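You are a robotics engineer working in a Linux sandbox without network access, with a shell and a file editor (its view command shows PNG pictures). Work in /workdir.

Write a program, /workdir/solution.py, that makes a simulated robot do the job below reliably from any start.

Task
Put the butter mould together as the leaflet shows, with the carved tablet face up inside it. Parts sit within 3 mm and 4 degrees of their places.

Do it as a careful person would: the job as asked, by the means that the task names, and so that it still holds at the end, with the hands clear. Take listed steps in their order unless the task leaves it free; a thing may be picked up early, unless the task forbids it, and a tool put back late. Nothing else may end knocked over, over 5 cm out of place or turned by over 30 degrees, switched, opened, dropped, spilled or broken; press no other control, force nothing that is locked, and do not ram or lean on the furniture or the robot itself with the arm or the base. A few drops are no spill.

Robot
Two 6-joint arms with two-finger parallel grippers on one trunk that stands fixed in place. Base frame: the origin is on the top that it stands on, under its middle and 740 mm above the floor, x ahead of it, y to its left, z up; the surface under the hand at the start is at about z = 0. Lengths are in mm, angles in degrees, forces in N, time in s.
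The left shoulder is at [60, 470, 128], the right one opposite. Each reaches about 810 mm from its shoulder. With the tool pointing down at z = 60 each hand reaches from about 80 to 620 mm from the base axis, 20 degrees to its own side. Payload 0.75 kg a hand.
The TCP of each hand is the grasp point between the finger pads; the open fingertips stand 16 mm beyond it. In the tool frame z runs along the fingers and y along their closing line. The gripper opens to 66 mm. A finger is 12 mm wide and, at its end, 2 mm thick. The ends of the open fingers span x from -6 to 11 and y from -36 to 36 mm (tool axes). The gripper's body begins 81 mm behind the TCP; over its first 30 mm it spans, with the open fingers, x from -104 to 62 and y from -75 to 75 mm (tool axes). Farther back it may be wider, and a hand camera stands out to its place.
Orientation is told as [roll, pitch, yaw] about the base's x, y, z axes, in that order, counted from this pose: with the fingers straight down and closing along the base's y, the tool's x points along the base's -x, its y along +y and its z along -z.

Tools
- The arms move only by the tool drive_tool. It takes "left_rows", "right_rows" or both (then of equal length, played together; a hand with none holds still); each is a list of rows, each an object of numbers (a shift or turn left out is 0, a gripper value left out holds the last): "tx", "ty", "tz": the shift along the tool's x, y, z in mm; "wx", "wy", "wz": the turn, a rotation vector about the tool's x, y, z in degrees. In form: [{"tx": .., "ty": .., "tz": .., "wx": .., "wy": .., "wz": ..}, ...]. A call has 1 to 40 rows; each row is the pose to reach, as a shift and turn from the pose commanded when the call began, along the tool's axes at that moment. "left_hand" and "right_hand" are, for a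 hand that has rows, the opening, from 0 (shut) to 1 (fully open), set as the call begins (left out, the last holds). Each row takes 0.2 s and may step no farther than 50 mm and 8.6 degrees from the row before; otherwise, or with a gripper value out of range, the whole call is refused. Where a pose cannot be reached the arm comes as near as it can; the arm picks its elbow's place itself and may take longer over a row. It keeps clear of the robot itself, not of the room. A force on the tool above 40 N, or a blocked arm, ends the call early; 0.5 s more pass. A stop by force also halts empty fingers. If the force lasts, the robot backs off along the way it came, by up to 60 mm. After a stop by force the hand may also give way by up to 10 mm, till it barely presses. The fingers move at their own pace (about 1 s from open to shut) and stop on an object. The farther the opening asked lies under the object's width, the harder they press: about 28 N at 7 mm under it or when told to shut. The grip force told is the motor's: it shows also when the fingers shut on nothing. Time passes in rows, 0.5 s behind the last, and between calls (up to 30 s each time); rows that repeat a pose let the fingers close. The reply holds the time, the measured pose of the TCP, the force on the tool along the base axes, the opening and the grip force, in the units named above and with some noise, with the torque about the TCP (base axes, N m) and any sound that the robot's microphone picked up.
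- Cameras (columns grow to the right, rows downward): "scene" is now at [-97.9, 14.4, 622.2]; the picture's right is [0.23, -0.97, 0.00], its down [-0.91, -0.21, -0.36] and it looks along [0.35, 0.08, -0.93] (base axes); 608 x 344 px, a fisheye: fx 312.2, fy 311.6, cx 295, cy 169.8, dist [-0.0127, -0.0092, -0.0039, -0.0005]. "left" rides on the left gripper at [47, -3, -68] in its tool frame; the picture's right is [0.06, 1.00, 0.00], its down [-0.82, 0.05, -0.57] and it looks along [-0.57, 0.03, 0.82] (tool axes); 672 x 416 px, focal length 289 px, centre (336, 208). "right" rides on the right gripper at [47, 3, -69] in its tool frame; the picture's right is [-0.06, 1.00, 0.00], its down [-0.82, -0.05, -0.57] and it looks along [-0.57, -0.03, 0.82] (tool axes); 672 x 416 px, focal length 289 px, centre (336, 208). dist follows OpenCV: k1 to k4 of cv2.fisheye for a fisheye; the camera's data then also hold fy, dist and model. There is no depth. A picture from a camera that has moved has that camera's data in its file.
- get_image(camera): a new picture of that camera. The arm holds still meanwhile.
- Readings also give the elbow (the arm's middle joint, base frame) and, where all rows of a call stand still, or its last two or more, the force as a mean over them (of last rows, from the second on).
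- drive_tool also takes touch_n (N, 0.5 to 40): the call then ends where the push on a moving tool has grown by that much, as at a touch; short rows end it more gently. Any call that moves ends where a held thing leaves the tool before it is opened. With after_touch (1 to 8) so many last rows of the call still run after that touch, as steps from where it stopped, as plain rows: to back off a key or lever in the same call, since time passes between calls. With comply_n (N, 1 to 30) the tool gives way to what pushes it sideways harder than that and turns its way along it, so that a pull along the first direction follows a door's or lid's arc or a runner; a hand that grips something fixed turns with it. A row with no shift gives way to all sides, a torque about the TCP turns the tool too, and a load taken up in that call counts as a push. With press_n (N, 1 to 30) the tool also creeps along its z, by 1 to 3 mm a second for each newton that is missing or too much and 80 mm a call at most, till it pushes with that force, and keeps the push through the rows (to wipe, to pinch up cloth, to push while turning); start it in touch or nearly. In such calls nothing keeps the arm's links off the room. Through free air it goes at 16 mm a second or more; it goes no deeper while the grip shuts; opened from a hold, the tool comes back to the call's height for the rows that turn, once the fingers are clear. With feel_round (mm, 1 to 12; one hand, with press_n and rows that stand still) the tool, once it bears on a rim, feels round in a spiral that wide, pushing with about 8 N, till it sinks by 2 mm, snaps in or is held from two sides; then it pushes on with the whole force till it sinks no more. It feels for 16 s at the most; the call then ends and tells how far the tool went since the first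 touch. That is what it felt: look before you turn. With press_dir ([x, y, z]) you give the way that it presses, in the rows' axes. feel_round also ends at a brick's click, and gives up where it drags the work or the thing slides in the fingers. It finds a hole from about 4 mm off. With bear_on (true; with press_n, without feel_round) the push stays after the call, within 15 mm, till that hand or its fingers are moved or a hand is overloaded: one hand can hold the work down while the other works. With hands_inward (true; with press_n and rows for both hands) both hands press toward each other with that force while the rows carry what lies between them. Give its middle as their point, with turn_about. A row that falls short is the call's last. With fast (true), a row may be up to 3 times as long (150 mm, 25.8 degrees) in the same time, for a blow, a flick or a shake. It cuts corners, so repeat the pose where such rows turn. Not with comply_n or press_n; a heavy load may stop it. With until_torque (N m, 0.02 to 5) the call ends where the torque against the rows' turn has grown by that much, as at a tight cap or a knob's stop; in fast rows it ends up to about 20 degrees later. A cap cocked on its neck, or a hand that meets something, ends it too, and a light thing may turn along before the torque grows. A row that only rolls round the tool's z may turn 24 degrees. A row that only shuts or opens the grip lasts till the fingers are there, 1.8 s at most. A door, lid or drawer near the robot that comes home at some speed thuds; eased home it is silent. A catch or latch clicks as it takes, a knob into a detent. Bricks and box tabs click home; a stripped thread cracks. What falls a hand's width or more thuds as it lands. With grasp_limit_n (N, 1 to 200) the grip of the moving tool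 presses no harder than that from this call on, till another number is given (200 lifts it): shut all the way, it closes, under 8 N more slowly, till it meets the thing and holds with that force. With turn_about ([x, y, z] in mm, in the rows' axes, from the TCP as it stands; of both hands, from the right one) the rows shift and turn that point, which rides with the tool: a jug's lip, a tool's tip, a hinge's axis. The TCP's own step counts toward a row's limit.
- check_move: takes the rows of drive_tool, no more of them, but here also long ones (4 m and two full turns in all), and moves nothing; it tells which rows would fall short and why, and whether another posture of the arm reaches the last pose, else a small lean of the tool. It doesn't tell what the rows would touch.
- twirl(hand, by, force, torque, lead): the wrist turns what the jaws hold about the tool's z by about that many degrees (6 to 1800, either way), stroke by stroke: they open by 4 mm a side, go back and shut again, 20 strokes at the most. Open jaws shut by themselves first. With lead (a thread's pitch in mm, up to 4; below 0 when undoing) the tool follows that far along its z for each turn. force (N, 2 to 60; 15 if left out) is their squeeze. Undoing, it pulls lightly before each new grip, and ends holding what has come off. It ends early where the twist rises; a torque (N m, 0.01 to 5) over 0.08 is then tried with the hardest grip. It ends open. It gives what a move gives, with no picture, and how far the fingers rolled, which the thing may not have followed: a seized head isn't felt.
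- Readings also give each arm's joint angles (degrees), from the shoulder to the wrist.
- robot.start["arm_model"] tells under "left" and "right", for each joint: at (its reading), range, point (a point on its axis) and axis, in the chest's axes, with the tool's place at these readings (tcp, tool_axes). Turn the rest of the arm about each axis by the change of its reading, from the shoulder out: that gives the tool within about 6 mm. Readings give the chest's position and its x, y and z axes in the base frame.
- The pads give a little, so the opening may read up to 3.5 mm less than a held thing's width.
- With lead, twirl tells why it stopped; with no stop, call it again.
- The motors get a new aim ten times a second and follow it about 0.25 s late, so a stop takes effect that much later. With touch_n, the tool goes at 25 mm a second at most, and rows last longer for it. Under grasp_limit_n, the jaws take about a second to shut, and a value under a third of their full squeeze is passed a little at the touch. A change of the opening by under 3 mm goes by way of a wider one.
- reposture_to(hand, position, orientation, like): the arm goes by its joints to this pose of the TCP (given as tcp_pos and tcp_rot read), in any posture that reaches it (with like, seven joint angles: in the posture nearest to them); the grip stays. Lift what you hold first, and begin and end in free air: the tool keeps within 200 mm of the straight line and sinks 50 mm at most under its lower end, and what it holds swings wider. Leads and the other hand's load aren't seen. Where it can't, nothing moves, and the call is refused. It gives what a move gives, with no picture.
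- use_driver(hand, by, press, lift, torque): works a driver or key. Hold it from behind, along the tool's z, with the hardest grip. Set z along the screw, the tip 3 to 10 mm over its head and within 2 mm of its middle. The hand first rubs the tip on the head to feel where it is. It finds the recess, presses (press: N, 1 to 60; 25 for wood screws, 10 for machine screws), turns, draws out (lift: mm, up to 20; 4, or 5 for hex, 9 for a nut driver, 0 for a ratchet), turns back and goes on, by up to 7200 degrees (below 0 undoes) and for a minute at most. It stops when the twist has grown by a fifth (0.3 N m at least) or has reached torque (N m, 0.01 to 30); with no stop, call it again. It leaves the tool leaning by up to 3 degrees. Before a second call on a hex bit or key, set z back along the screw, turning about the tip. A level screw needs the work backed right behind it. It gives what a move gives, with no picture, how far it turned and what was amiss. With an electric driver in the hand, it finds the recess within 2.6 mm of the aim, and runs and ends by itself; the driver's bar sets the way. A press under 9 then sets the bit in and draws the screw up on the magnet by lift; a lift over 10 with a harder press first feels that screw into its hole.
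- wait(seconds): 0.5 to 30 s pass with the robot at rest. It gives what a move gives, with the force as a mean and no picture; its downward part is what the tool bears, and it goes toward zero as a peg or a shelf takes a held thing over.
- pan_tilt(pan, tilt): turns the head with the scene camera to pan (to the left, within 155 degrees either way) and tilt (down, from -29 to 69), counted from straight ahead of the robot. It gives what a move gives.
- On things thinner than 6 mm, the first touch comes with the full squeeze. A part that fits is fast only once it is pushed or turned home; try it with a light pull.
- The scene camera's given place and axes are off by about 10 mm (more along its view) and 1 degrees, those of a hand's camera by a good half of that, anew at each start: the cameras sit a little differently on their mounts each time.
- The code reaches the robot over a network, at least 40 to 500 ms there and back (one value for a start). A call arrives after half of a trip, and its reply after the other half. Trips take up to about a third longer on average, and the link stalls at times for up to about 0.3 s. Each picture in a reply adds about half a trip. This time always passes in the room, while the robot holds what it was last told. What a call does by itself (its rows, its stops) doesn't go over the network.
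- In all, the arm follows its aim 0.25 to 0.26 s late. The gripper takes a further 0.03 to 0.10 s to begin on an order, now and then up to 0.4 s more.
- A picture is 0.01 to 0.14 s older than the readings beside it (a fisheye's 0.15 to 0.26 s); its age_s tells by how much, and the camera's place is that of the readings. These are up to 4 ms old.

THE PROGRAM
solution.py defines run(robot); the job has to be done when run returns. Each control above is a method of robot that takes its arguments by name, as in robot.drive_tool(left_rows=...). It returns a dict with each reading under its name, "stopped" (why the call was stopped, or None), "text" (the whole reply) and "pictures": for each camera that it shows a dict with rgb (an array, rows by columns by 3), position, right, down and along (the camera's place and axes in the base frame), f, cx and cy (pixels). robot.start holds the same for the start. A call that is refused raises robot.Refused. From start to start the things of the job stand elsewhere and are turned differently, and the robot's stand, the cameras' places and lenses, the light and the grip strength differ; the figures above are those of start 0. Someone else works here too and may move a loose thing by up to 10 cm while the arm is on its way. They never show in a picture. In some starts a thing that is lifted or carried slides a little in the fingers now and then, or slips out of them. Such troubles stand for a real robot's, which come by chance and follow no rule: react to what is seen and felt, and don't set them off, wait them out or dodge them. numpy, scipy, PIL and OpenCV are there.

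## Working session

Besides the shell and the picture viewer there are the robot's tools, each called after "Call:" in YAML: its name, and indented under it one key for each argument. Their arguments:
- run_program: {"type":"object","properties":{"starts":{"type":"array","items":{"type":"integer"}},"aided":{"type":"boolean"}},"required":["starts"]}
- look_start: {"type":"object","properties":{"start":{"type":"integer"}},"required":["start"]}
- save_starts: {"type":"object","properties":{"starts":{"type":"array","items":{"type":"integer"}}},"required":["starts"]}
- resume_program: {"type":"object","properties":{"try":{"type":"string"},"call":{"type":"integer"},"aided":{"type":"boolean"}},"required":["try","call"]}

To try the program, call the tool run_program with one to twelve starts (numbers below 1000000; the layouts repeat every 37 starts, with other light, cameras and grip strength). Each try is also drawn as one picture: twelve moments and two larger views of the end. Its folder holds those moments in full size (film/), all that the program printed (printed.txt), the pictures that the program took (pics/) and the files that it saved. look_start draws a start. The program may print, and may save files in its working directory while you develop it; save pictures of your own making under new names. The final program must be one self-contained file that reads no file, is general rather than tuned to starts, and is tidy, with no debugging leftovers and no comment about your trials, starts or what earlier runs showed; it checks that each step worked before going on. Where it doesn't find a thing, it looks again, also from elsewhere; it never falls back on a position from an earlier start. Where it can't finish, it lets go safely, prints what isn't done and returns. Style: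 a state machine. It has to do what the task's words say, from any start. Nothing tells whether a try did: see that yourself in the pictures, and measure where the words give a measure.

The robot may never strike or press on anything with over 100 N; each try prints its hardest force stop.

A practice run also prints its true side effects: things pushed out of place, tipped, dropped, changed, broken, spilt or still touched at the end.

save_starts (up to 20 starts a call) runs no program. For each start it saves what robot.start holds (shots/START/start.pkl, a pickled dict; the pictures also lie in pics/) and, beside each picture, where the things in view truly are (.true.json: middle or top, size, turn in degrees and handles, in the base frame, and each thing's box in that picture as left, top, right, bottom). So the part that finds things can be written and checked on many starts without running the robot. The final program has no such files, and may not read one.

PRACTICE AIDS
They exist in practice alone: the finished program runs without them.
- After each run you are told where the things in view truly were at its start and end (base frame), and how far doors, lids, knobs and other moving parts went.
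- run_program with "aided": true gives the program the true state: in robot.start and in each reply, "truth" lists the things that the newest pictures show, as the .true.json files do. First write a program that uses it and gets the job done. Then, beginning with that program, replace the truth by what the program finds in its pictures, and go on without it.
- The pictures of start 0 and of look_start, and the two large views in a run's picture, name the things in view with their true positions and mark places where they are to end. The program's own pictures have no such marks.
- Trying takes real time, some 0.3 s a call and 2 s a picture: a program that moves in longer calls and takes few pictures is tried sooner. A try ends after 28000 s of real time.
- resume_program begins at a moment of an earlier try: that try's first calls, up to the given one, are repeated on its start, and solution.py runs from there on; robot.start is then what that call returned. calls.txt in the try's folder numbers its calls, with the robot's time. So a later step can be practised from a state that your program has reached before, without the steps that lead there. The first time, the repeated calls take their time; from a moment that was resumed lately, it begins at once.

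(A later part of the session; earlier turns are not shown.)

```bash
cd /workdir; wc -l dev/src/*.py; cat dev/build.sh; cat dev/src/4_arm.py
```

```text
   261 dev/src/1_geometry.py
   419 dev/src/2_belief.py
   234 dev/src/3_survey.py
    64 dev/src/3_survey_relief.py
   385 dev/src/4_arm.py
   303 dev/src/5_plan.py
   608 dev/src/6_job.py
  2274 total
#!/bin/bash
cd /workdir; cat dev/src/[1-9]_*.py > dev/clean.py
if [ "$1" = clean ]; then cp dev/clean.py solution.py; else cat dev/clean.py dev/hook.py $1 > solution.py; fi
python3 -m py_compile solution.py && wc -l solution.py


# ---------------------------------------------------------------- arms

class Trouble(Exception):
    """A step didn't go as it should."""


class Missing(Trouble):
    """A thing isn't where it was believed to be."""


ROW_KEYS = ('tx', 'ty', 'tz', 'wx', 'wy', 'wz')
FULL_OPENING = 66.
TIP = np.array([2.8, 0, 16])
FINGER_LINE = np.array([[18., 23.6, -34.6], [7.7, 2.1, 16], [7.7, 0, 16], [-2.1, 0, 16], [-21.9, 5.4, -40]])
HAND_BOXES = [[[-108, -36, -165], [62, 36, -81]], [[-36, -75, -115], [36, 75, -81]],
              [[-50, -50, -230], [50, 50, -115]], [[25, -25, -100], [75, 25, -58]]]
FINGER_BOXES = np.array([[[-4, 0, 8], [9, 5, 16]], [[-9, 0, -6], [12, 11, 8]], [[-20, 0, -34], [18, 24, -6]],
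                         [[-25, 0, -81], [22, 45, -34]]])
SLACK = (.8, .8, .8, .25, .25, .25)
LONGEST_REACH, SHORTEST_REACH = 590., 135.
FRICTION = np.array([.2, .7, .5, .35, .45, .3])
IDLE_JOINTS = np.array([1, 0, 0, 1, 0, 1])
SHAKE = (1.8, 1.8, -1.6, -1.6, 1.4, 1.4, -1.2, -1.2, 1., 1., -.8, -.8, 0)
CLEARANCE = 22.
DETOURS = ((-70, 0), (0, 90), (0, -90), (70, 0), (-140, 0), (0, 190), (0, -190))
SEEN = .55


def hand_boxes(opening):
    finger = FINGER_BOXES + [0, opening / 2, 0]
    return np.r_[HAND_BOXES, finger, np.sort(finger * [1, -1, 1], 1)]


def wrist_of(pose):
    return pose[..., :3, 3] - HAND * pose[..., :3, 2]


def distance(a, b):
    """How far a hand moves between two poses, with a degree counted as a mm and a half."""
    step = six(inv(a) @ b)
    return norm(step[:3]) + 1.5 * norm(step[3:])


def short_steps(start, end):
    """Tool poses on the way between two sets of joint angles, no farther apart than a row may step."""
    a, b = forward(start)[0], forward(end)[0]
    step = six(inv(a) @ b)
    if norm(step[:3]) < 48 and norm(step[3:]) < 8.4 and abs(end - start).max() < 30:
        return [b]
    return short_steps(start, (start + end) / 2) + short_steps((start + end) / 2, end)


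class Arm:
    """An arm with its gripper and camera. Poses given to it are true poses of the tool."""

    def __init__(self, robot, belief, scene, side):
        self.robot, self.scene, self.side = robot, scene, side
        self.outward = 1 if side == 'left' else -1
        self.shoulder = motion(60, 470 * self.outward, 128)
        self.linkage = Linkage(belief, self.shoulder)
        self.tool = Frame(belief, Frame(belief, self.linkage, np.eye(4), (.7, .3, .7, .2, .3, .2)), np.eye(4), SLACK)
        self.read(robot.start)
        picture = robot.start['pictures'][side]
        mount = inv(self.reading) @ camera_pose(picture)
        self.camera = Camera(belief, self.tool, mount, (3.5, 3, 6.5, .35, .35, .35), picture)
        self.held, self.held_width = None, 0.
        self.partner, self.calibrated = None, False
        self.bias, self.trend = np.zeros(6), np.zeros(6)
        self.looked_from, self.picture = self.reading, Picture(picture['rgb'])
        self.anchor()

    def anchor(self):
        """Make the measured pose the commanded one."""
        self.command, self.aim = self.reading, self.linkage.joints
        self.read(self.robot.reposture_to(hand=self.side, **self.posture))

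    def bend(self):
        """Draw a stretched arm in by its joints: rows can't tell which way its elbow has to go."""
        if self.stretch(self.reading) > LONGEST_REACH:
            goal = self.within_reach(self.reading)
            like = np.insert(inverse(inv(self.shoulder) @ goal), 2, 0)
            order = dict(self.posture, position=goal[:3, 3].tolist(), like=like.tolist())
            self.read(self.robot.reposture_to(hand=self.side, **order))
            self.anchor()

    def read(self, reply):
        roll, pitch, yaw = reply[self.side + '_tcp_rot']
        self.reading = motion(*reply[self.side + '_tcp_pos'], rz=yaw) @ motion(ry=pitch) @ motion(rx=roll) @ DOWN
        self.linkage.joints = inverse(inv(self.shoulder) @ self.reading)
        self.opening = reply[self.side + '_gripper_width']
        self.posture = {'position': list(reply[self.side + '_tcp_pos']), 'orientation': [roll, pitch, yaw],
                        'like': list(reply[self.side + '_joint angles'])}

    def pose(self):
        return self.tool.pose()

    def joints_for(self, pose):
        """The joint readings at which the tool truly has this pose."""
        beyond = self.tool.parent.value @ self.tool.value
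        joints = inverse(inv(self.linkage.root.pose()) @ pose @ inv(beyond)) - self.linkage.errors.value
        return wrap(joints)

    def stretch(self, poses):
        return norm(wrist_of(poses) - self.shoulder[:3, 3], axis=-1)

    def reaches(self, pose):
        joints = self.joints_for(pose)
        return self.stretch(pose) < LONGEST_REACH + 4 and (joints == np.clip(joints, *JOINT_RANGE)).all()

    def within_reach(self, pose):
        """The pose, shifted toward or away from the shoulder and with the wrist eased if it is out of reach."""
        wrist = wrist_of(pose) - self.shoulder[:3, 3]
        radius = norm(wrist[:2])
        farthest = np.sqrt(max(LONGEST_REACH ** 2 - wrist[2] ** 2, SHORTEST_REACH ** 2))
        pose = motion(*wrist[:2] * (np.clip(radius, SHORTEST_REACH, farthest) / radius - 1)) @ pose
        joints = self.joints_for(pose)
        excess = joints[4] - JOINT_RANGE[1, 4] + 1
        if excess > 0:
            joints = joints + self.linkage.errors.value
            beyond = self.tool.parent.value @ self.tool.value
            pose = self.linkage.root.pose() @ forward(joints - excess * np.eye(6)[4])[0] @ beyond
        return pose

    # ---- paths

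    def chart(self, pose):
        """Place, lean and turn of a tool pose; the turn counts as the wrist has to make it."""
        axis = np.cross([0, 0, -1.], pose[:3, 2])
        lean = axis / (norm(axis) + 1e-12) * np.degrees(np.arctan2(norm(axis), -pose[2, 2]))
        turn = heading((inv(motion(0, 0, 0, *lean)) @ pose @ DOWN)[:, 0])
        joints = self.joints_for(pose)
        near = joints[0] - joints[5] - self.linkage.errors.value[5]
        return np.r_[pose[:3, 3], lean[:2], near + wrap(turn - near)]

    def line(self, corners, pace, turn_pace=7.):
        """Poses along straight legs between corners of the chart."""
        poses = []
        for a, b in zip(corners, corners[1:]):
            turn = norm(b[3:5] - a[3:5]) + abs(b[5] - a[5])
            count = int(np.ceil(max(norm(b[:3] - a[:3]) / pace, turn / turn_pace)))
            for u in np.linspace(a, b, count + 1)[1:]:
                poses.append(self.within_reach(motion(*u[:5]) @ motion(rz=u[5]) @ DOWN))
        return poses

    def through(self, poses, pace, turn_pace):
        """Poses along straight legs between poses that lie close together."""
        corners = np.array([self.chart(pose) for pose in poses])
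        corners[:, 5] = corners[0, 5] + wrap(corners[:, 5] - corners[0, 5])
        return self.line(corners, pace, turn_pace) or poses[-1:]

    def clearance(self, poses, opening):
        """How far the hand and what it holds keep from things and from the other hand, at each pose."""
        other = placed_boxes(self.partner.pose(), hand_boxes(self.partner.opening))
        poses, obstacles = np.asarray(poses), join_boxes([self.scene.obstacles(without=self.held), other])
        gap = gaps(poses, hand_boxes(opening), obstacles)
        if self.held is not None:
            gap = np.minimum(gap, gaps(poses @ self.held.value, self.held.shape.hulls, obstacles))
        return gap

    def route(self, goal, pace, margin):
        """The lowest way to the goal that keeps clear of things: up, across, maybe round, and down."""
        ends = self.pose(), goal
        overlap = np.clip(self.clearance(ends, self.opening), -30, 0)[:, None]
        start, end = map(self.chart, ends)
        middle, best = (start + end) / 2, (-np.inf, None)
        detours = [np.r_[middle[:2] + shift, 0, middle[3:5], turn]
                   for shift in DETOURS for turn in (middle[5], start[5], end[5])]
        options = [(rise, None) for rise in range(0, 200, 20)]
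        options += [(rise, via) for via in detours for rise in range(0, 200, 40)]
        for rise, via in sorted(options, key=lambda option: option[0] + 70 * (option[1] is not None)):
            corners = [np.r_[u[:2], max(start[2], end[2]) + rise, u[3:]] for u in (start, via, end) if u is not None]
            poses = self.line([start] + corners + [end], pace) or [goal]
            aside = np.array([[norm(pose[:2, 3] - other[:2, 3]) + 90 * norm(pose[:3, 0] - other[:3, 0])
                               for pose in poses] for other in ends])
            spare = self.clearance(poses, self.opening) - np.minimum(margin, (aside + overlap).min(0))
            spare = np.where(aside.min(0) > 4, spare, 0).min()
            if spare > best[0] and all(self.reaches(pose) for pose in poses[2::2]):
                best = spare, poses
                if spare >= 0:
                    break
        if best[0] < -margin * .6:
            raise Trouble('there is no clear way for the %s arm' % self.side)
        return best[1]

    # ---- driving

    def play(self, commands, opening=None, push=None):
        """Drive through commanded joint angles, in as few calls as the rows' limits allow."""
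        poses, last = [], inverse(inv(self.shoulder) @ self.command)
        for joints in commands:
            poses += [self.shoulder @ pose for pose in short_steps(last, joints)]
            last = joints
        while poses:
            rows = [six(inv(self.command) @ pose) for pose in poses[:40]]
            rows = list(itertools.takewhile(lambda row: norm(row[3:]) < 165, rows))
            order = {self.side + '_rows': [dict(zip(ROW_KEYS, map(float, row))) for row in rows]}
            if opening is not None:
                order[self.side + '_hand'] = float(np.clip(opening / FULL_OPENING, 0, 1))
            if push is not None:
                order.update(press_n=push, press_dir=list(map(float, -self.command[2, :3])))
            reply = self.robot.drive_tool(**order)
            self.read(reply)
            self.command, poses = poses[len(rows) - 1], poses[len(rows):]
            if reply['stopped']:
                self.command, self.aim = self.reading, self.linkage.joints
            elif push is None and distance(self.command, self.reading) > 80:
                self.anchor()
                raise Trouble('the %s arm did not follow' % self.side)
            if self.held is not None and opening is None and self.opening < self.held_width - 5:
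                part, self.held = self.held, None
                self.scene.lose(part, stray=True)
                raise Trouble('the %s slipped from the fingers' % part.kind)
            if reply['stopped']:
                raise Trouble(reply['stopped'])

    def lead(self, joints, trend):
        """What a command must add to joint angles for sag, and for friction along the trend."""
        load = norm(forward(joints)[0][:2, 3]) / 330
        return self.bias + trend * FRICTION * [1, load, 1, 1, 1, 1] - [0, .9 * load, .35, 0, 0, 0]

    def follow(self, poses, shake=False, opening=None, push=None):
        """Drive through poses; a fading shake frees the joints that friction would hold off their aim."""
        targets = [self.joints_for(pose) for pose in poses]
        if shake:
            targets += targets[-1:] * (len(SHAKE) - len(targets))
        commands, last = [], self.linkage.joints
        for i, joints in enumerate(targets):
            joints[5] = np.clip(last[5] + wrap(joints[5] - last[5]), *JOINT_RANGE[:, 5])
            self.trend = np.where(abs(joints - last) > .04, np.sign(joints - last), self.trend)
            left = len(targets) - i
            if shake and left <= len(SHAKE):
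                self.trend = np.where(IDLE_JOINTS, SHAKE[-left], self.trend)
            commands.append(joints + self.lead(joints, self.trend))
            last = joints
        self.aim = targets[-1]
        self.play(commands + commands[-1:], opening, push)

    def press(self, poses, push):
        """Drive through poses while the tool sinks as far as this push takes it."""
        try:
            self.follow(poses, push=push)
        finally:
            self.anchor()

    def slide(self, goal, pace, shake=False):
        """Go straight to a pose near by."""
        self.follow(self.through([self.pose(), goal], pace, pace / 2), shake)

    def settle(self, goal, pace=4.):
        """Go straight to a pose in free air, and learn how far the joints lag there."""
        self.slide(goal, pace, shake=True)
        self.bias += .6 * np.clip(self.aim - self.linkage.joints, -1, 1)

    def travel(self, goal, margin=CLEARANCE, opening=None):
        self.follow(self.route(goal, 42. if self.held is None else 28., margin), opening=opening)

    def rise(self, height, pace=6.):
        """Go straight up, and on if the arm sags."""
        goal = raised(self.pose(), height)
        self.slide(goal, pace)
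        short = goal[2, 3] - self.pose()[2, 3]
        if short > max(2, height / 4):
            self.slide(raised(goal, short), pace)

    def withdraw(self, length):
        """Go back along the fingers."""
        self.slide(self.pose() @ motion(z=-length), 5.)

    def set_fingers(self, opening):
        joints = inverse(inv(self.shoulder) @ self.command)
        self.play([joints] * 2, opening)
        for _ in range(4):
            before = self.opening
            self.play([joints], opening)
            if abs(self.opening - before) < .6:
                break

    def take(self, part, grasp, width):
        """Shut the fingers on a part and hang it on the tool; they centre it and turn it square."""
        error = six(inv(self.pose()) @ part.pose() @ grasp)
        self.set_fingers(0)
        if not width - 5 < self.opening < width + 3:
            raise Trouble('the fingers did not close on the %s' % part.kind)
        free = part.kind == 'rammer'
        self.held, self.held_width = part, self.opening
        part.attach(self.tool, motion(*error * [1, 0, 1, free, 1, free]) @ inv(grasp),
                    (1.5, .4, 1.5, 2.5 if free else .6, 1.5, 2.5 if free else .5), grasp @ motion(z=7))

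    def rest_pose(self, swing=25):
        """A pose on the arm's own side, out of the head camera's way."""
        return self.shoulder @ motion(*apply(motion(rz=self.outward * swing), [260, 0, 125])) @ DOWN

    def park(self, swing=25):
        if distance(self.pose(), self.rest_pose(swing)) > 70:
            self.travel(self.rest_pose(swing))

    # ---- seeing

    def finger_lines(self):
        return [apply(self.pose(), (FINGER_LINE + [0, self.opening / 2, 0]) * [1, s, 1]) for s in BOTH]

    def finger_samples(self):
        points, directions = [], []
        for sign, line in zip(BOTH, self.finger_lines()):
            for a, b, count in ((line[0], line[1], 30), (line[2], line[3], 8), (line[3], line[4], 30)):
                points.append(np.linspace(a, b, count + 4)[3:-1])
                directions.append(np.tile(-sign * (b - a) / norm(b - a), (count, 1)))
        points = np.concatenate(points)
        return edge_samples(self.camera, np.zeros(len(points), int), points, np.concatenate(directions), FINGER)

    def snap(self):
        return self.robot.get_image(camera=self.side)['pictures'][self.side]['rgb']

    def calibrate(self):
        """Learn where the camera sits on the hand from the fingers' outline at two openings."""
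        before = self.camera.belief.snapshot()
        for opening in (FULL_OPENING, 16):
            self.set_fingers(opening)
            if fit(self.camera, Picture(self.snap()), [self.tool], self.finger_samples)[self.tool].share < .65:
                self.camera.belief.restore(before)
                return
        self.calibrated = True

    def finger_mask(self, size):
        mask = np.zeros(size, np.uint8)
        for sign, line in zip(BOTH, self.finger_lines()):
            pixels = self.camera.project(line)
            sideways = self.camera.project(line[:1] + sign * 300 * self.pose()[:3, 1])
            downward = pixels[4] + 5 * (pixels[4] - pixels[3])
            outline = np.r_[sideways, pixels, [downward, [sideways[0, 0], downward[1]]]]
            cv2.fillPoly(mask, [np.rint(outline).astype(np.int32)], 1)
        return cv2.dilate(mask, np.ones((9, 9))) > 0

    def would_see(self, pose, thing):
        """How many edge points of a thing and of what it carries the camera would show from a pose."""
        joints, self.linkage.joints = self.linkage.joints, self.joints_for(pose)
        blank = Picture(self.picture.rgb, self.finger_mask(self.picture.mask.shape))
        group = [body for body in self.scene.known() if body.rides_on(thing)]
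        count = len(body_samples(self.camera, blank, self.scene.known(), group, 3.5).owner)
        self.linkage.joints = joints
        return count

    def look(self, *needed):
        """Fit all that the hand camera shows; the needed things have to be where they are expected."""
        self.tool.fade(.95 * np.exp(-distance(self.looked_from, self.reading) / 250), SLACK)
        self.looked_from = self.reading
        rgb = self.snap()
        self.picture = Picture(rgb, self.finger_mask(rgb.shape[:2]))
        before = self.camera.belief.snapshot()
        sights = observe(self.camera, self.picture, self.scene.known(), needed)
        for thing in needed:
            sight = pooled(sights, thing)
            if sight.share < SEEN or sight.count < 25:
                self.camera.belief.restore(before)
                raise Missing('the %s is not where it was seen' % thing.kind)
        for side in self.scene.all('side'):
            if side in sights and sights[side].share > SEEN and abs(side.grooves) < 3 and not side.fallen():
                self.find_grooves(side)
        return sights

    def scan(self, poses):
        """Look from each of some poses that lie close together; gives the camera's poses with the pictures."""
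        self.travel(poses[0], margin=45, opening=FULL_OPENING)
        views = []
        for pose in poses:
            self.slide(pose, 7.)
            self.look()
            views.append((self.camera.pose(), self.picture))
        return views

    def find_grooves(self, side):
        """Weigh on which face a side has its grooves, by their dark mouths in its top edge."""
        eye = self.camera.pose()[:3, 3]
        for x in (-GROOVE_X, GROOVE_X):
            points = apply(side.pose(), [(x + dx, y, SIDE_HEIGHT + .1) for y in (4.5, -4.5, -.5) for dx in (-3, 0, 3)])
            pixels = self.camera.project(points)
            if norm(points[0] - eye) < 260 and self.picture.shows(pixels).all() \
                    and (first_hits(self.scene.known(), eye, points) > 1).all():
                ahead, behind, middle = sample(self.picture.light, pixels.reshape(3, 3, 2)).mean(1)
                side.grooves += np.clip(4 * (abs(ahead - middle) - abs(behind - middle)) / middle, -1, 1)
        if side.grooves < 0:
            side.grooves = -side.grooves
            side.attach(side.parent, side.value @ HALF_TURN, (.7, .7, .2, 1, .1, .5))
```

```bash
cd /workdir; cat dev/src/1_geometry.py; cat dev/src/5_plan.py
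```

```text
"""Put the butter mould together as its leaflet shows.

The head camera finds the parts. The hand cameras then fit edge models of the parts, and one
Kalman filter keeps the poses of all things together with the errors of arms and cameras.
A state machine takes the parts in the leaflet's order and checks each step in a picture.
Lengths are in mm, angles in degrees, poses are 4 x 4 matrices.
"""
import itertools
from collections import Counter, namedtuple
from contextlib import suppress
from enum import Enum, auto

import cv2
import numpy as np
from scipy.spatial.transform import Rotation

inv = np.linalg.inv
norm = np.linalg.norm


# ---------------------------------------------------------------- poses

def motion(x=0., y=0., z=0., rx=0., ry=0., rz=0.):
    """The pose with this shift and this rotation vector."""
    pose = np.eye(4)
    pose[:3, :3] = cv2.Rodrigues(np.radians([float(rx), ry, rz]))[0]
    pose[:3, 3] = x, y, z
    return pose


def six(pose):
    """Shift and rotation vector of a pose."""
    return np.r_[pose[:3, 3], np.degrees(cv2.Rodrigues(pose[:3, :3].copy())[0].ravel())]


def apply(pose, points):
    return np.asarray(points, float) @ pose[:3, :3].T + pose[:3, 3]


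def adjoint(pose):
    """Maps a small motion in the frame of a pose to the same motion in its parent's frame."""
    turn, place = pose[:3, :3], pose[:3, 3]
    out = np.zeros((6, 6))
    out[:3, :3] = out[3:, 3:] = turn
    out[:3, 3:] = np.radians(np.cross(place, turn.T).T)
    return out


def wrap(angle):
    return (angle + 180) % 360 - 180


def heading(vector):
    return np.degrees(np.arctan2(vector[1], vector[0]))


def planar(x, y, yaw):
    return motion(x, y, rz=yaw)


def raised(pose, height):
    return motion(z=height) @ pose


def ramp(value, low, high):
    return np.clip((value - low) / (high - low), 0, 1)


DOWN = np.diag([-1., 1., -1., 1.])
HALF_TURN = np.diag([-1., -1., 1., 1.])


# ---------------------------------------------------------------- shapes

ROUNDING = .9
GRAZING = .2


def block(length, width, bottom, top, x=0., y=0.):
    return [[x - length / 2, y - width / 2, bottom], [x + length / 2, y + width / 2, top]]


class Shape:
    """Blocks with cuts, as solid boxes and as points along the outward edges.

    Covers are boxes that hide and obstruct things but show no straight edge themselves.
    """

    def __init__(self, blocks, cuts=(), covers=(), dark=False, glossy=False):
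        self.dark, self.glossy = dark, glossy
        self.blocks = np.array(blocks, float)
        self.hulls = np.array(list(blocks) + list(covers), float)
        self.bounds = np.array([self.hulls[:, 0].min(0), self.hulls[:, 1].max(0)])
        boxes = np.array(list(blocks) + list(cuts), float)
        grid = [np.unique(boxes[:, :, axis]) for axis in range(3)]
        cells = np.stack(np.meshgrid(*[(g[1:] + g[:-1]) / 2 for g in grid], indexing='ij'), -1)
        inside = ((cells[..., None, :] > boxes[:, 0]) & (cells[..., None, :] < boxes[:, 1])).all(-1)
        filled = inside[..., :len(blocks)].any(-1) & ~inside[..., len(blocks):].any(-1)
        self.boxes = np.array(self._merge(filled, grid) + list(covers), float)
        self.points, self.directions, self.outward, self.edge = self._edges(filled, grid)
        self.rank = np.arange(len(self.points)) * 0.618034 % 1

    @staticmethod
    def _merge(filled, grid):
        left, boxes = filled.copy(), []
        for first in np.argwhere(filled):
            if not left[tuple(first)]:
                continue
            last = first + 1
            for axis, step in enumerate(np.eye(3, dtype=int)):
                while last[axis] < filled.shape[axis] and filled[tuple(map(slice, first, last + step))].all():
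                    last = last + step
            left[tuple(map(slice, first, last))] = False
            boxes.append([[g[i] for g, i in zip(grid, corner)] for corner in (first, last)])
        return boxes

    @staticmethod
    def _edges(filled, grid):
        """Points a mm apart, each with its edge's direction, outward diagonal and number."""
        rows, number = [], 0
        for a, b, c in ((0, 1, 2), (1, 0, 2), (2, 0, 1)):
            cell = np.moveaxis(np.pad(filled, 1), (a, b, c), (2, 0, 1))[..., 1:-1].astype(int)
            sharp = cell[:-1, :-1] + cell[1:, :-1] + cell[:-1, 1:] + cell[1:, 1:] == 1
            for j, k, i in np.argwhere(sharp):
                number += i == 0 or not sharp[j, k, i - 1]
                low, high = grid[a][i:i + 2]
                count = max(1, round(high - low))
                row = np.zeros((count, 10))
                row[:, a] = low + (np.arange(count) + .5) * (high - low) / count
                row[:, [b, c, 3 + a, 9]] = grid[b][j], grid[c][k], 1, number
                row[:, [6 + b, 6 + c]] = 1 - 2 * np.argwhere(cell[j:j + 2, k:k + 2, i])[0]
                rows.append(row)
        points, directions, outward, edge = np.split(np.concatenate(rows), (3, 6, 9), 1)
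        return points, directions, outward, edge.ravel().astype(int)

    def resting(self, lie):
        """Its pose from the middle of its footprint if it lies like this."""
        turn = motion(0, 0, 0, *lie)
        low, high = np.sort(apply(turn, self.bounds), 0)
        return motion(*-(low + high * [1, 1, 0]) / [2, 2, 1]) @ turn

    def seen_from(self, eye, chosen):
        """The chosen edge points, drawn in where the eye sees a rounded edge as an outline."""
        across = np.cross(self.points[chosen] - eye, self.directions[chosen])
        across /= norm(across, axis=1, keepdims=True) + 1e-9
        reach = (across * self.outward[chosen]).sum(1, keepdims=True)
        return self.points[chosen] - ROUNDING * across * (reach - np.clip(reach, -1, 1))

    def mirrors(self, eye, chosen):
        """For the chosen edge points, the way onto a face seen so flat that it mirrors the table; else zero."""
        view = eye - self.points[chosen]
        slant = self.outward[chosen] * view / norm(view, axis=1, keepdims=True)
        flat = (slant > 0) & (slant < GRAZING) & self.glossy
        return -self.outward[chosen] * ~flat * flat[:, :2].any(1, keepdims=True)

    def first_hit(self, origin, targets):
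        """For rays from the origin: the first hit as a share of the way to each target."""
        way = targets - origin
        scale = 1 / np.where(abs(way) < 1e-9, 1e-9, way)

        def entry(boxes, rays):
            a, b = (boxes[:, 0] + .05 - origin) * rays[:, None], (boxes[:, 1] - .05 - origin) * rays[:, None]
            near, far = np.minimum(a, b).max(-1), np.maximum(a, b).min(-1)
            return np.where((near < far) & (far > 0), near, np.inf).min(1)

        hits = entry(self.bounds[None], scale)
        close = np.isfinite(hits)
        hits[close] = entry(self.boxes, scale[close])
        return hits


BOTH = (-1, 1)
SLOT_Y, SLOT_FLOOR, BASE_TOP = 33, 19, 27
GROOVE_X, NOTCH_X, NOTCH_DEPTH, SIDE_HEIGHT = 54, 74, 12, 64
LEG_HEIGHT, FOOT_HEIGHT, PLUG_HEIGHT = 18.3, 6.3, 18
SHAPES = {
    'base': Shape([block(216, 124, 0, BASE_TOP)],
                  [block(185, 15, SLOT_FLOOR, BASE_TOP, y=s * SLOT_Y) for s in BOTH]
                  + [block(71, 31, BASE_TOP - FOOT_HEIGHT, BASE_TOP)], dark=True),
    'tablet': Shape([block(96, 50, FOOT_HEIGHT, 18)], covers=[block(70, 30, 0, FOOT_HEIGHT)]),
    'side': Shape([block(184, 14, 0, SIDE_HEIGHT)],
                  [block(15, 14, SIDE_HEIGHT - NOTCH_DEPTH, SIDE_HEIGHT, x=s * NOTCH_X) for s in BOTH]
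                  + [block(11, 5, 0, SIDE_HEIGHT, x=s * GROOVE_X, y=4.5) for s in BOTH]),
    'end': Shape([block(61, 10, 0, 56)]),
    'clamp': Shape([block(105, 14, 0, 45.5)], [block(83, 14, 0, LEG_HEIGHT)], dark=True, glossy=True),
    'rammer': Shape([block(112, 68, PLUG_HEIGHT, 25), block(96, 50, 0, PLUG_HEIGHT)], covers=[block(28, 28, 25, 64)]),
    'side holder': Shape([block(210, 100, 0, 16)], [block(187, 17, 6, 16, y=s * 28) for s in BOTH]),
    'end holder': Shape([block(190, 46, 0, 16)], [block(63, 13, 6, 16, x=s * 48) for s in BOTH]),
}
RACKS = {'side holder': ('side', [motion(y=s * 28, z=6) for s in BOTH]),
         'end holder': ('end', [motion(x=s * 48, z=6) for s in BOTH])}
BOARDS = ('side', 'end', 'clamp')
# How a thing may rest, as its turn about x and y.
UPRIGHT, UPSIDE_DOWN, ON_END, FLAT = (0, 0), (180, 0), ((0, 90), (0, -90)), ((90, 0), (-90, 0))
# Where the parts sit in the base.
RIM = SLOT_FLOOR + SIDE_HEIGHT
SEATS = {
    'tablet': [motion(z=BASE_TOP - FOOT_HEIGHT)],
    'side': [motion(y=-SLOT_Y, z=SLOT_FLOOR), motion(y=SLOT_Y, z=SLOT_FLOOR) @ HALF_TURN],
    'end': [motion(x=s * GROOVE_X, z=BASE_TOP, rz=90) for s in BOTH],
    'clamp': [motion(x=s * NOTCH_X, z=RIM - NOTCH_DEPTH - LEG_HEIGHT, rz=90) for s in BOTH],
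    'rammer': [motion(z=RIM - PLUG_HEIGHT)],
}


def corners_of(box):
    return np.array(list(itertools.product(*np.transpose(box))))


def placed_boxes(pose, boxes):
    """Centres, axes and half sizes of boxes that ride on a pose."""
    boxes = np.asarray(boxes, float)
    return apply(pose, boxes.mean(1)), np.tile(pose[:3, :3], (len(boxes), 1, 1)), (boxes[:, 1] - boxes[:, 0]) / 2


def join_boxes(sets):
    return tuple(np.concatenate(column) for column in zip(*sets))


def gaps(poses, boxes, obstacles):
    """For each pose, a lower bound on the distance between the boxes on it and the obstacles."""
    poses, boxes = np.asarray(poses), np.asarray(boxes, float)
    centres, axes, halves = obstacles
    turn, half = poses[:, :3, :3], (boxes[:, 1] - boxes[:, 0]) / 2
    between = (boxes.mean(1) @ turn.transpose(0, 2, 1) + poses[:, None, :3, 3])[:, :, None] - centres
    spread = abs(np.einsum('pia,oib->poab', turn, axes))
    own = abs(np.einsum('pnoi,pia->pnoa', between, turn)) - half[:, None] \
        - np.einsum('poab,ob->poa', spread, halves)[:, None]
    other = abs(np.einsum('pnoi,oib->pnob', between, axes)) - halves - np.einsum('poab,na->pnob', spread, half)
    return np.maximum(own.max(-1), other.max(-1)).min((1, 2))


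# ---------------------------------------------------------------- kinematics

UPPER_ARM, FOREARM, HAND = np.array([59.55, 0, 300]), 300., 199.75
LINKS = ((np.zeros(3), 2), (np.zeros(3), 1), (UPPER_ARM, 1), (np.array([0, 0, FOREARM]), 2),
         (np.zeros(3), 1), (np.zeros(3), 2))
JOINT_RANGE = np.array([[-150, -85, 28, -95, -95, -168], [150, 88, 155, 95, 122, 168]])


def forward(joints):
    """The tool's pose from the shoulder, and its motion for a degree of each joint."""
    pose, twists = np.eye(4), np.zeros((6, 6))
    for i, (offset, axis) in enumerate(LINKS):
        pose = pose @ motion(*offset, *np.eye(3)[axis] * joints[i])
        (x, y, z), (a, b, c) = pose[:3, 3] * np.pi / 180, pose[:3, axis]
        twists[:, i] = y * c - z * b, z * a - x * c, x * b - y * a, a, b, c
    return pose @ motion(z=HAND), twists


def inverse(pose):
    """The joint angles, elbow up, for a tool pose from the shoulder; stretched if out of reach."""
    wrist = pose[:3, 3] - HAND * pose[:3, 2]
    upper = norm(UPPER_ARM)
    bend = np.arccos(np.clip((wrist @ wrist - upper ** 2 - FOREARM ** 2) / (2 * upper * FOREARM), -1, 1))
    lean = np.arctan2(norm(wrist[:2]), wrist[2]) - np.arctan2(FOREARM * np.sin(bend), upper + FOREARM * np.cos(bend))
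    crank = np.arctan2(UPPER_ARM[0], UPPER_ARM[2])
    rest = (motion(rz=heading(wrist)) @ motion(ry=np.degrees(lean + bend)))[:3, :3].T @ pose[:3, :3]
    return np.degrees([np.arctan2(wrist[1], wrist[0]), lean - crank, bend + crank,
                       np.arctan2(rest[1, 2], rest[0, 2]), np.arccos(np.clip(rest[2, 2], -1, 1)),
                       np.arctan2(rest[2, 1], -rest[2, 0])])


# ---------------------------------------------------------------- choosing grasps and places

# How a part is held: its width and the opening round it, the height of its top, how deep the
# fingertips go, the turns and shifts that are allowed, and a point that the camera should see.
Grip = namedtuple('Grip', 'width opening top depth turns shifts landmark')
GRIPS = {
    'base': Grip(51, 62, BASE_TOP, 6, (0, 180), (0,), (0, 27)),
    'tablet': Grip(50, 66, 18, 9.5, (0, 180), (0, 12), (48, 18)),
    'side': Grip(14, 40, 64, 28, (0, 180), (0, 12, 22), (60, 64)),
    'end': Grip(10, 36, 56, 28, (0, 180), (0, 7), (30, 0)),
    'clamp': Grip(14, 36, 46, 13, (0, 180), (0, 10, 18), (52, 0)),
    'rammer': Grip(27, 52, 64, 27, (90, 270, 0, 180), (0,), (40, -5)),
}
PITCHES = (0, 8, -8, 16, -16, 25, -25)
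# A fallen board is held round one of several points (turn, x, z); one that lies flat, by two of its edges.
Clasp = namedtuple('Clasp', 'width opening top depth points')
FLAT_GRIPS = {'side': Clasp(64, 66, 14, 11.5, [(0, 0, 32), (0, 25, 32), (0, -25, 32)]),
              'end': Clasp(59, 66, 10, 8, [(90, 0, 14), (0, 22, 28), (0, -22, 28)]),
              'clamp': Clasp(27, 36, 14, 11.5, [(0, 22, 32), (0, -22, 32)])}
ON_END_GRIPS = {'side': Clasp(14, 40, 184, 20, [(0, 0, 32)]),
                'end': Clasp(10, 36, 61, 13, [(0, 0, 14)]),
                'clamp': Clasp(14, 36, 105, 16, [(0, 0, 32)])}
DRAG_OPENING = 12.
WORKPLACE = np.array([[-20, -450], [480, 450]])

# How a part enters its seat. It leans on one corner of its underside, which comes down well inside
# the opening and then slides to one wall and to the other. Given are the heights over the seat at
# which the part first meets anything and at which it meets the rim, and that corner. The approach
# and then the sweep, which is made under a light push, go through points of the form (x, y, height,
# roll, pitch), with x and y counted toward the walls. A part that sticks is wiggled along x and y,
# and it is pushed home a little outward from the mould's middle.
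Entry = namedtuple('Entry', 'top rim corner approach sweep wiggle outward')
ENTRIES = {
    'tablet': Entry(FOOT_HEIGHT, FOOT_HEIGHT, (35, 15, 0), [(-4, -3.5, 11, 6, 2.5), (-4, -3.5, 6, 6, 2.5)],
                    [(-4, 4, 6, 6, 2.5), (4, 3, 6, 6, 2.5), (1, 1, 6, 0, 0)], (4, 4), 0),
    'side': Entry(20, BASE_TOP - SLOT_FLOOR, (92, 7, 0), [(-4, -3, 24, 6, 1.5), (-4, -3, 8, 6, 1.5)],
                  [(-4, 4, 8, 6, 1.5), (4, 1, 8, 6, 1.5), (1, 1, 8, 0, 0)], (3, 4), 1.5),
    'end': Entry(RIM - BASE_TOP, RIM - BASE_TOP, (30.5, 5, 0), [(-1.3, -3, 61, 10, 6), (-1.3, -3, 56, 10, 6)],
                 [(1.4, -3, 56, 10, 6), (1.4, -3, 56, 10, 0), (1, 3.5, 56, 10, 0), (0, 0, 56, 0, 0)], (0, 3.5), 1),
    'clamp': Entry(NOTCH_DEPTH + LEG_HEIGHT, NOTCH_DEPTH, (33, 7, LEG_HEIGHT),
                   [(5, -3, 36, 9, 6), (5, -3, 26, 9, 6), (-1, -3, 26, 9, 6), (-2.5, -3, 22, 9, 0), (0, -3, 12, 9, 0)],
                   [(0, 4.5, 12, 9, 0), (0, 1, 12, 0, 0)], (0, 4), 0),
    'rammer': Entry(PLUG_HEIGHT, PLUG_HEIGHT, (48, 25, 0),
                    [(-2.5, -2.5, 23, 7, 3.5), (-2.5, -2.5, 14.5, 7, 3.5), (2, 2, 14.5, 7, 3.5), (1, 1, 11, 0, 0)],
                    [], (0, 0), 0),
}
ORDER = ('tablet', 'side', 'side', 'end', 'end', 'clamp', 'clamp', 'rammer')
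ABOVE = 18.
# The cost of setting a part down on the way, so that the other arm can take it on.
HAND_OVER = 10.

Plan = namedtuple('Plan', 'cost arm part grasp parent seat')


def grip_of(part):
    grips = FLAT_GRIPS if part.lie in FLAT else ON_END_GRIPS if part.lie in ON_END else GRIPS
    return grips.get(part.kind, GRIPS[part.kind])


def pinch(grip, shift, pitch):
    """The tool's pose for a grip from above, from the middle of the part's footprint."""
    return motion(-shift, 0, grip.top - grip.depth / 2, ry=pitch) @ DOWN @ motion(*[0, 0, grip.depth / 2] - TIP)


def upright_grasps(kind, shifts, camera_x=47.):
    """Tool poses in the part's frame, each with a cost for being awkward or hiding the part."""
    grip, found = GRIPS[kind], []
    for turn, shift, pitch in itertools.product(grip.turns, shifts, PITCHES[:3] if kind == 'base' else PITCHES):
        pad = pinch(grip, shift, pitch)
        reach, height = grip.landmark
        if kind == 'rammer' and turn % 180 == 0:
            reach = 56
        hidden = apply(inv(pad), [-reach, 0, height])[0] - (camera_x - 9)
        if kind == 'end':
            hidden = max(hidden, apply(pad, [camera_x, 0, -68])[0] + reach + 20)
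        found.append((motion(rz=turn) @ pad, (pitch / 18) ** 2 + (shift / 22) ** 2 + min(2, max(0, hidden / 7)) ** 2))
    return found


def grasps(part, arm):
    """The ways to grasp a part as it stands or lies that keep the fingers off the table, each with its cost."""
    grip, rest, found = grip_of(part), part.rest(), []
    if not part.fallen():
        found = upright_grasps(part.kind, grip.shifts, arm.camera.value[0, 3])
    elif isinstance(grip, Clasp):
        found = [(inv(rest) @ planar(*apply(rest, (x, 0, z))[:2], turn + half) @ pinch(grip, 0, pitch),
                  (pitch / 10) ** 2 + (x / 15) ** 2)
                 for (turn, x, z), half, pitch in itertools.product(grip.points, (0, 180), PITCHES[:5])]
    tips = [TIP + [0, sign * grip.opening / 2, 0] for sign in BOTH]
    return [(grasp, cost) for grasp, cost in found if apply(part.pose() @ grasp, tips)[:, 2].min() > 0]


def strain(stretch):
    """The cost of working with the arm stretched this far."""
    return (np.maximum(stretch - 520, 0) / 35) ** 2 + np.maximum(stretch - LONGEST_REACH + 4, 0) * 3


def either_way(kind, seat):
    return [seat] if kind == 'side' else [seat, seat @ HALF_TURN]


def inward(seat):
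    """Which way along a seat's y the middle of the mould lies; 0 for a seat in the middle."""
    return -np.sign(np.round(seat[:2, 3] @ seat[:2, 1]))


def leading_corners(seat):
    """The corners on which a part may lean. Walls are swept inward, so that the sides don't tip."""
    return [(x, y) for x in BOTH for y in BOTH if y * inward(seat) >= 0]


def leaning(kind, corner, x, y, height, roll, pitch):
    """A part's pose from its seat, with its leading corner shifted like this and leaning down."""
    sx, sy = corner
    pivot = np.multiply(ENTRIES[kind].corner, [sx, sy, 1])
    return motion(*pivot + [sx * x, sy * y, height], rx=-sy * roll, ry=sx * pitch) @ motion(*-pivot)


def corner_heights(kind, pose):
    """How high the corners of a part's underside are over their places, for its pose from its seat."""
    x, y, z = ENTRIES[kind].corner
    return apply(pose, [(sx * x, sy * y, z) for sx in BOTH for sy in BOTH])[:, 2] - z


def sits(kind, pose, leeway=1.):
    """Whether a part with this pose from its seat is in place."""
    miss = six(pose)
    return corner_heights(kind, pose).max() < min(3 * leeway, .55 * ENTRIES[kind].rim) \
        and norm(miss[:2]) < 3 * leeway and norm(miss[3:]) < (3 if kind == 'side' else 4) * leeway


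def hovers(kind, seat):
    """The leaning poses from which a part can be lowered into a seat."""
    start = ENTRIES[kind].approach[0]
    return np.array([raised(seat @ leaning(kind, corner, *start), 6) for corner in leading_corners(seat)])


def best_plan(scene, arms, parts, parent, seats):
    """The easiest way for one arm to bring one of the parts to one of the seats, or None."""
    options = []
    origin = np.eye(4) if parent is None else parent.pose()
    for arm, part in itertools.product(arms, parts):
        held = part.parent is arm.tool
        holds = [(inv(part.value), 0)] if held else grasps(part, arm)
        for seat in seats:
            upright = raised(origin @ seat, ABOVE if parent is None else ENTRIES[part.kind].rim)
            above = upright if parent is None else origin @ hovers(part.kind, seat)
            for grasp, cost in holds:
                pick = raised(part.pose() @ grasp, grip_of(part).depth + 12)
                stretch = np.array([0 if held else arm.stretch(pick),
                                    max(arm.stretch(above @ grasp).min(), arm.stretch(upright @ grasp))])
                if stretch.max() < LONGEST_REACH:
                    options.append(Plan(cost + strain(stretch) @ [.5, 1], arm, part, grasp, parent, seat))
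    best = None
    for plan in sorted(options, key=lambda option: option.cost):
        if best is not None and plan.cost > best.cost:
            break
        cost, spins = plan.cost, [plan.arm.joints_for(plan.part.pose() @ plan.grasp)[5]]
        obstacles, boxes = scene.obstacles(without=plan.part), hand_boxes(grip_of(plan.part).opening)
        stops = [(plan.part.pose(), plan.part.parent), (origin @ plan.seat, parent)]
        for place, holder in stops[plan.part is plan.arm.held:]:
            pose, near = place @ plan.grasp, scene.obstacles(without=plan.part, beside=holder)
            poses = [raised(pose, height) for height in (3, 25, 110)]
            gap = min(gaps(poses, boxes, near).min(), gaps(poses, HAND_BOXES, obstacles).min())
            spins.append(plan.arm.joints_for(pose)[5])
            cost += (max(0, 25 - gap) / 10) ** 2 + (max(0, abs(spins[-1]) - 145) / 8) ** 2
            if gap < 2 or not plan.arm.reaches(pose):
                cost = np.inf
        cost += abs(spins[-1] - spins[0]) / 250
        if cost < (np.inf if best is None else best.cost):
            best = plan._replace(cost=cost)
    return best


def free_places(scene, part, xs, ys, yaws):
    """Poses for a part on the table, and how far each keeps from other things."""
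    poses = np.array([planar(*place) @ part.rest() for place in itertools.product(xs, ys, yaws)])
    obstacles = scene.obstacles(without=part)
    return poses, np.concatenate([gaps(batch, part.shape.hulls, obstacles) for batch in np.array_split(poses, 8)])


def fitting_cost(arms, part, seat, sites):
    """The least cost of bringing a part to a seat, for each site of the base."""
    least = np.full(len(sites), 25.)
    above = [hovers(part.kind, turned).mean(0) for turned in either_way(part.kind, seat)]
    for arm, (grasp, own) in itertools.product(arms, grasps(part, arms[0])):
        own += min(.5 * strain(arm.stretch(raised(part.pose() @ grasp, GRIPS[part.kind].depth + 12))), HAND_OVER)
        for place in above:
            least = np.minimum(least, own + strain(arm.stretch(sites @ (place @ grasp))))
    return least


def base_sites(scene, arms):
    """Poses for the base from best to worst: in reach for all parts, with room round it."""
    base = scene.base
    here = base.pose()
    sites, room = free_places(scene, base, range(130, 381, 12), range(-156, 157, 12), range(-90, 90, 15))
    sites = np.r_[[here], sites[room > 15]]
    room = np.r_[gaps([here], base.shape.hulls, scene.obstacles(without=base)), room[room > 15]]
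    headroom = gaps(sites, [block(290, 230, 130, 260)], scene.obstacles(without=base))
    turn = np.degrees(np.arccos(np.clip(abs(sites[:, :2, 0] @ here[:2, 0]), 0, 1)))
    cost = 3 + norm(sites[:, :2, 3] - here[:2, 3], axis=1) / 100 + turn / 60
    cost[0] = 0
    cost += (np.maximum(40 - room, 0) / 12) ** 2 + (np.maximum(25 - headroom, 0) / 20) ** 2
    for kind, seats in SEATS.items():
        costs = np.array([[fitting_cost(arms, part, seat, sites) for seat in seats] for part in scene.all(kind)])
        cost += np.minimum(np.trace(costs), np.trace(costs[::-1]))
    return sites[np.argsort(cost)]


def shared_places(scene, arms, part):
    """Free poses on the table where both arms reach a part, the easiest first."""
    poses, room = free_places(scene, part, range(-60, 361, 20), range(-120, 121, 20), range(0, 360, 45))
    above = raised(poses @ inv(part.rest()) @ DOWN, grip_of(part).top + ABOVE)
    cost = sum(strain(arm.stretch(above)) for arm in arms) + (np.maximum(70 - room, 0) / 15) ** 2
    cost += (np.maximum(40 - poses[:, 0, 3], 0) / 40) ** 2
    return poses[[i for i in np.argsort(cost) if room[i] > 20]]


def straddle(scene, arm, part, grasp):
    """A way to get the fingers round a flat board that all but fills them, and the room that it leaves.

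    The hand leans, so that one finger comes down first and nudges the board straight.
    """
    grip, ways = grip_of(part), []
    for sign in BOTH:
        way = [part.pose() @ grasp @ motion(0, sign * (grip.width / 2 + out), TIP[2] - lift, rx=sign * roll)
               @ motion(0, -sign * grip.opening / 2, -TIP[2])
               for out, lift, roll in ((5, grip.depth + 6, 10), (5, 2, 10), (-3, 2, 10), (-5, 2, 0), (-5.5, 0, 0))]
        room = gaps(raised(way, 5), hand_boxes(grip.opening), scene.obstacles(without=part)).min()
        ways.append((way, min(room, 30) - 40 * (not all(map(arm.reaches, way)))))
    return max(ways, key=lambda option: option[1])


def best_drag(scene, arms, part):
    """The easiest way for fingertips on top of a part to draw it into the open, or to pull it over; or None."""
    obstacles, pose, ways, plans = scene.obstacles(without=part), part.pose(), [], []
    for angle, length in itertools.product(range(0, 360, 15), (30, 60, 90, 130)):
        step = apply(motion(rz=angle), [1, 0, 0])
        way = np.array([motion(*step * u) @ pose for u in np.linspace(0, length, 7)])
        room = gaps(way, part.shape.hulls, obstacles)
        if room.min() > min(room[0], 4) - 1.5 and room[-1] > min(room[0], 50) \
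                and (part.lie in FLAT or abs(step @ pose[:3, 1]) > .6) \
                and (abs(way[-1, :2, 3] - WORKPLACE.mean(0)) < np.ptp(WORKPLACE, axis=0) / 2).all():
            ways.append((length / 40 + (max(0, 50 - room[-1]) / 10) ** 2, way))
    middle = apply(pose, scene.outline(part)[0].mean(0))
    top = middle[2] + 100 * (1 - first_hits([part], middle + [0, 0, 100], middle[None])[0])
    grip = grip_of(part)._replace(top=top, depth=0)
    for cost, way in sorted(ways, key=lambda option: option[0])[:12]:
        for arm, turn, pitch in itertools.product(arms, range(0, 360, 45), (0, 16, -16)):
            grasp = inv(pose) @ planar(*middle[:2], heading(part.footprint()[:, 0]) + turn) @ pinch(grip, 0, pitch)
            poses = way @ grasp
            gap = gaps(poses, hand_boxes(DRAG_OPENING), obstacles).min()
            if gap > 3 and all(map(arm.reaches, raised(poses[::6], 40))):
                own = (max(0, 25 - gap) / 10) ** 2 + (pitch / 16) ** 2 + strain(arm.stretch(poses).max())
                own += abs(arm.joints_for(poses[0])[5]) / 100 + 5 * abs(poses[0, :3, 1] @ pose[:3, 1])
                plans.append(Plan(cost + own, arm, part, grasp, None, way[-1]))
    return min(plans, key=lambda plan: plan.cost, default=None)


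def best_offer(scene, arms, part):
    """The easiest way to lift a fallen board, and hold it aslant with its top toward the other arm; or None."""
    poses, room = free_places(scene, part, range(160, 301, 35), range(-100, 101, 50), (0,))
    plans, middle = [], motion(*-part.shape.bounds.mean(0))
    for arm in arms:
        slant = motion(z=175, rx=-45 * arm.outward) @ motion(rz=-90 * arm.outward - heading(part.rest()[:, 2]))
        for i in np.argsort(-np.minimum(room, 60), kind='stable')[:6]:
            offer = poses[i] @ inv(part.rest()) @ slant @ motion(0, 0, 0, *part.lie) @ middle
            plan = best_plan(scene, [arm], [part], None, [offer])
            if plan is not None and take_over_grasp(arm.partner, part, offer, offer @ plan.grasp) is not None:
                plans.append(plan)
                break
    return min(plans, key=lambda plan: plan.cost, default=None)


def take_over_grasp(arm, part, pose, other_tool):
    """The best grasp on the top edge of a board at a pose that keeps clear of the hand that holds it, or None."""
    reach = part.shape.bounds[1, 0] - 8
    options, other_hand = [], placed_boxes(other_tool, hand_boxes(grip_of(part).width))
    for grasp, cost in upright_grasps(part.kind, [shift for shift in (0, 11, 22, 33, 44, 55) if shift < reach]):
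        poses = [pose @ motion(z=back) @ grasp for back in (0, 20, 60)]
        gap = gaps(poses, hand_boxes(GRIPS[part.kind].opening), other_hand).min()
        if gap > 3 and all(map(arm.reaches, poses)):
            options.append((cost + (max(0, 14 - gap) / 3) ** 2, grasp))
    return min(options, key=lambda option: option[0], default=(None, None))[1]


def lookouts(scene, arms, spot):
    """Ways to take three pictures of a spot on the table, as an arm with its poses: the best from each side."""
    options, marks = [], corners_of(block(50, 50, 5, 30, *spot))
    for turn, arm in itertools.product(range(0, 360, 45), arms):
        poses = [planar(*spot, turn) @ motion(x - 80, y, 160) @ DOWN for x, y in ((0, 28), (-28, 0), (0, 0))]
        if all(map(arm.reaches, poses)) and arm.clearance(poses, FULL_OPENING).min() > 25:
            hidden = np.isfinite(first_hits(scene.known(), (poses[-1] @ arm.camera.value)[:3, 3], marks)).mean()
            cost = 10 * hidden + strain(arm.stretch(poses[-1])) + (arm.joints_for(poses[-1])[5] / 100) ** 2
            options.append((cost, turn, arm, poses))
    chosen = {}
    for _, turn, arm, poses in sorted(options, key=lambda option: option[0]):
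        if all(abs(wrap(turn - other)) > 50 for other in chosen):
            chosen[turn] = arm, poses
    return list(chosen.values())
```

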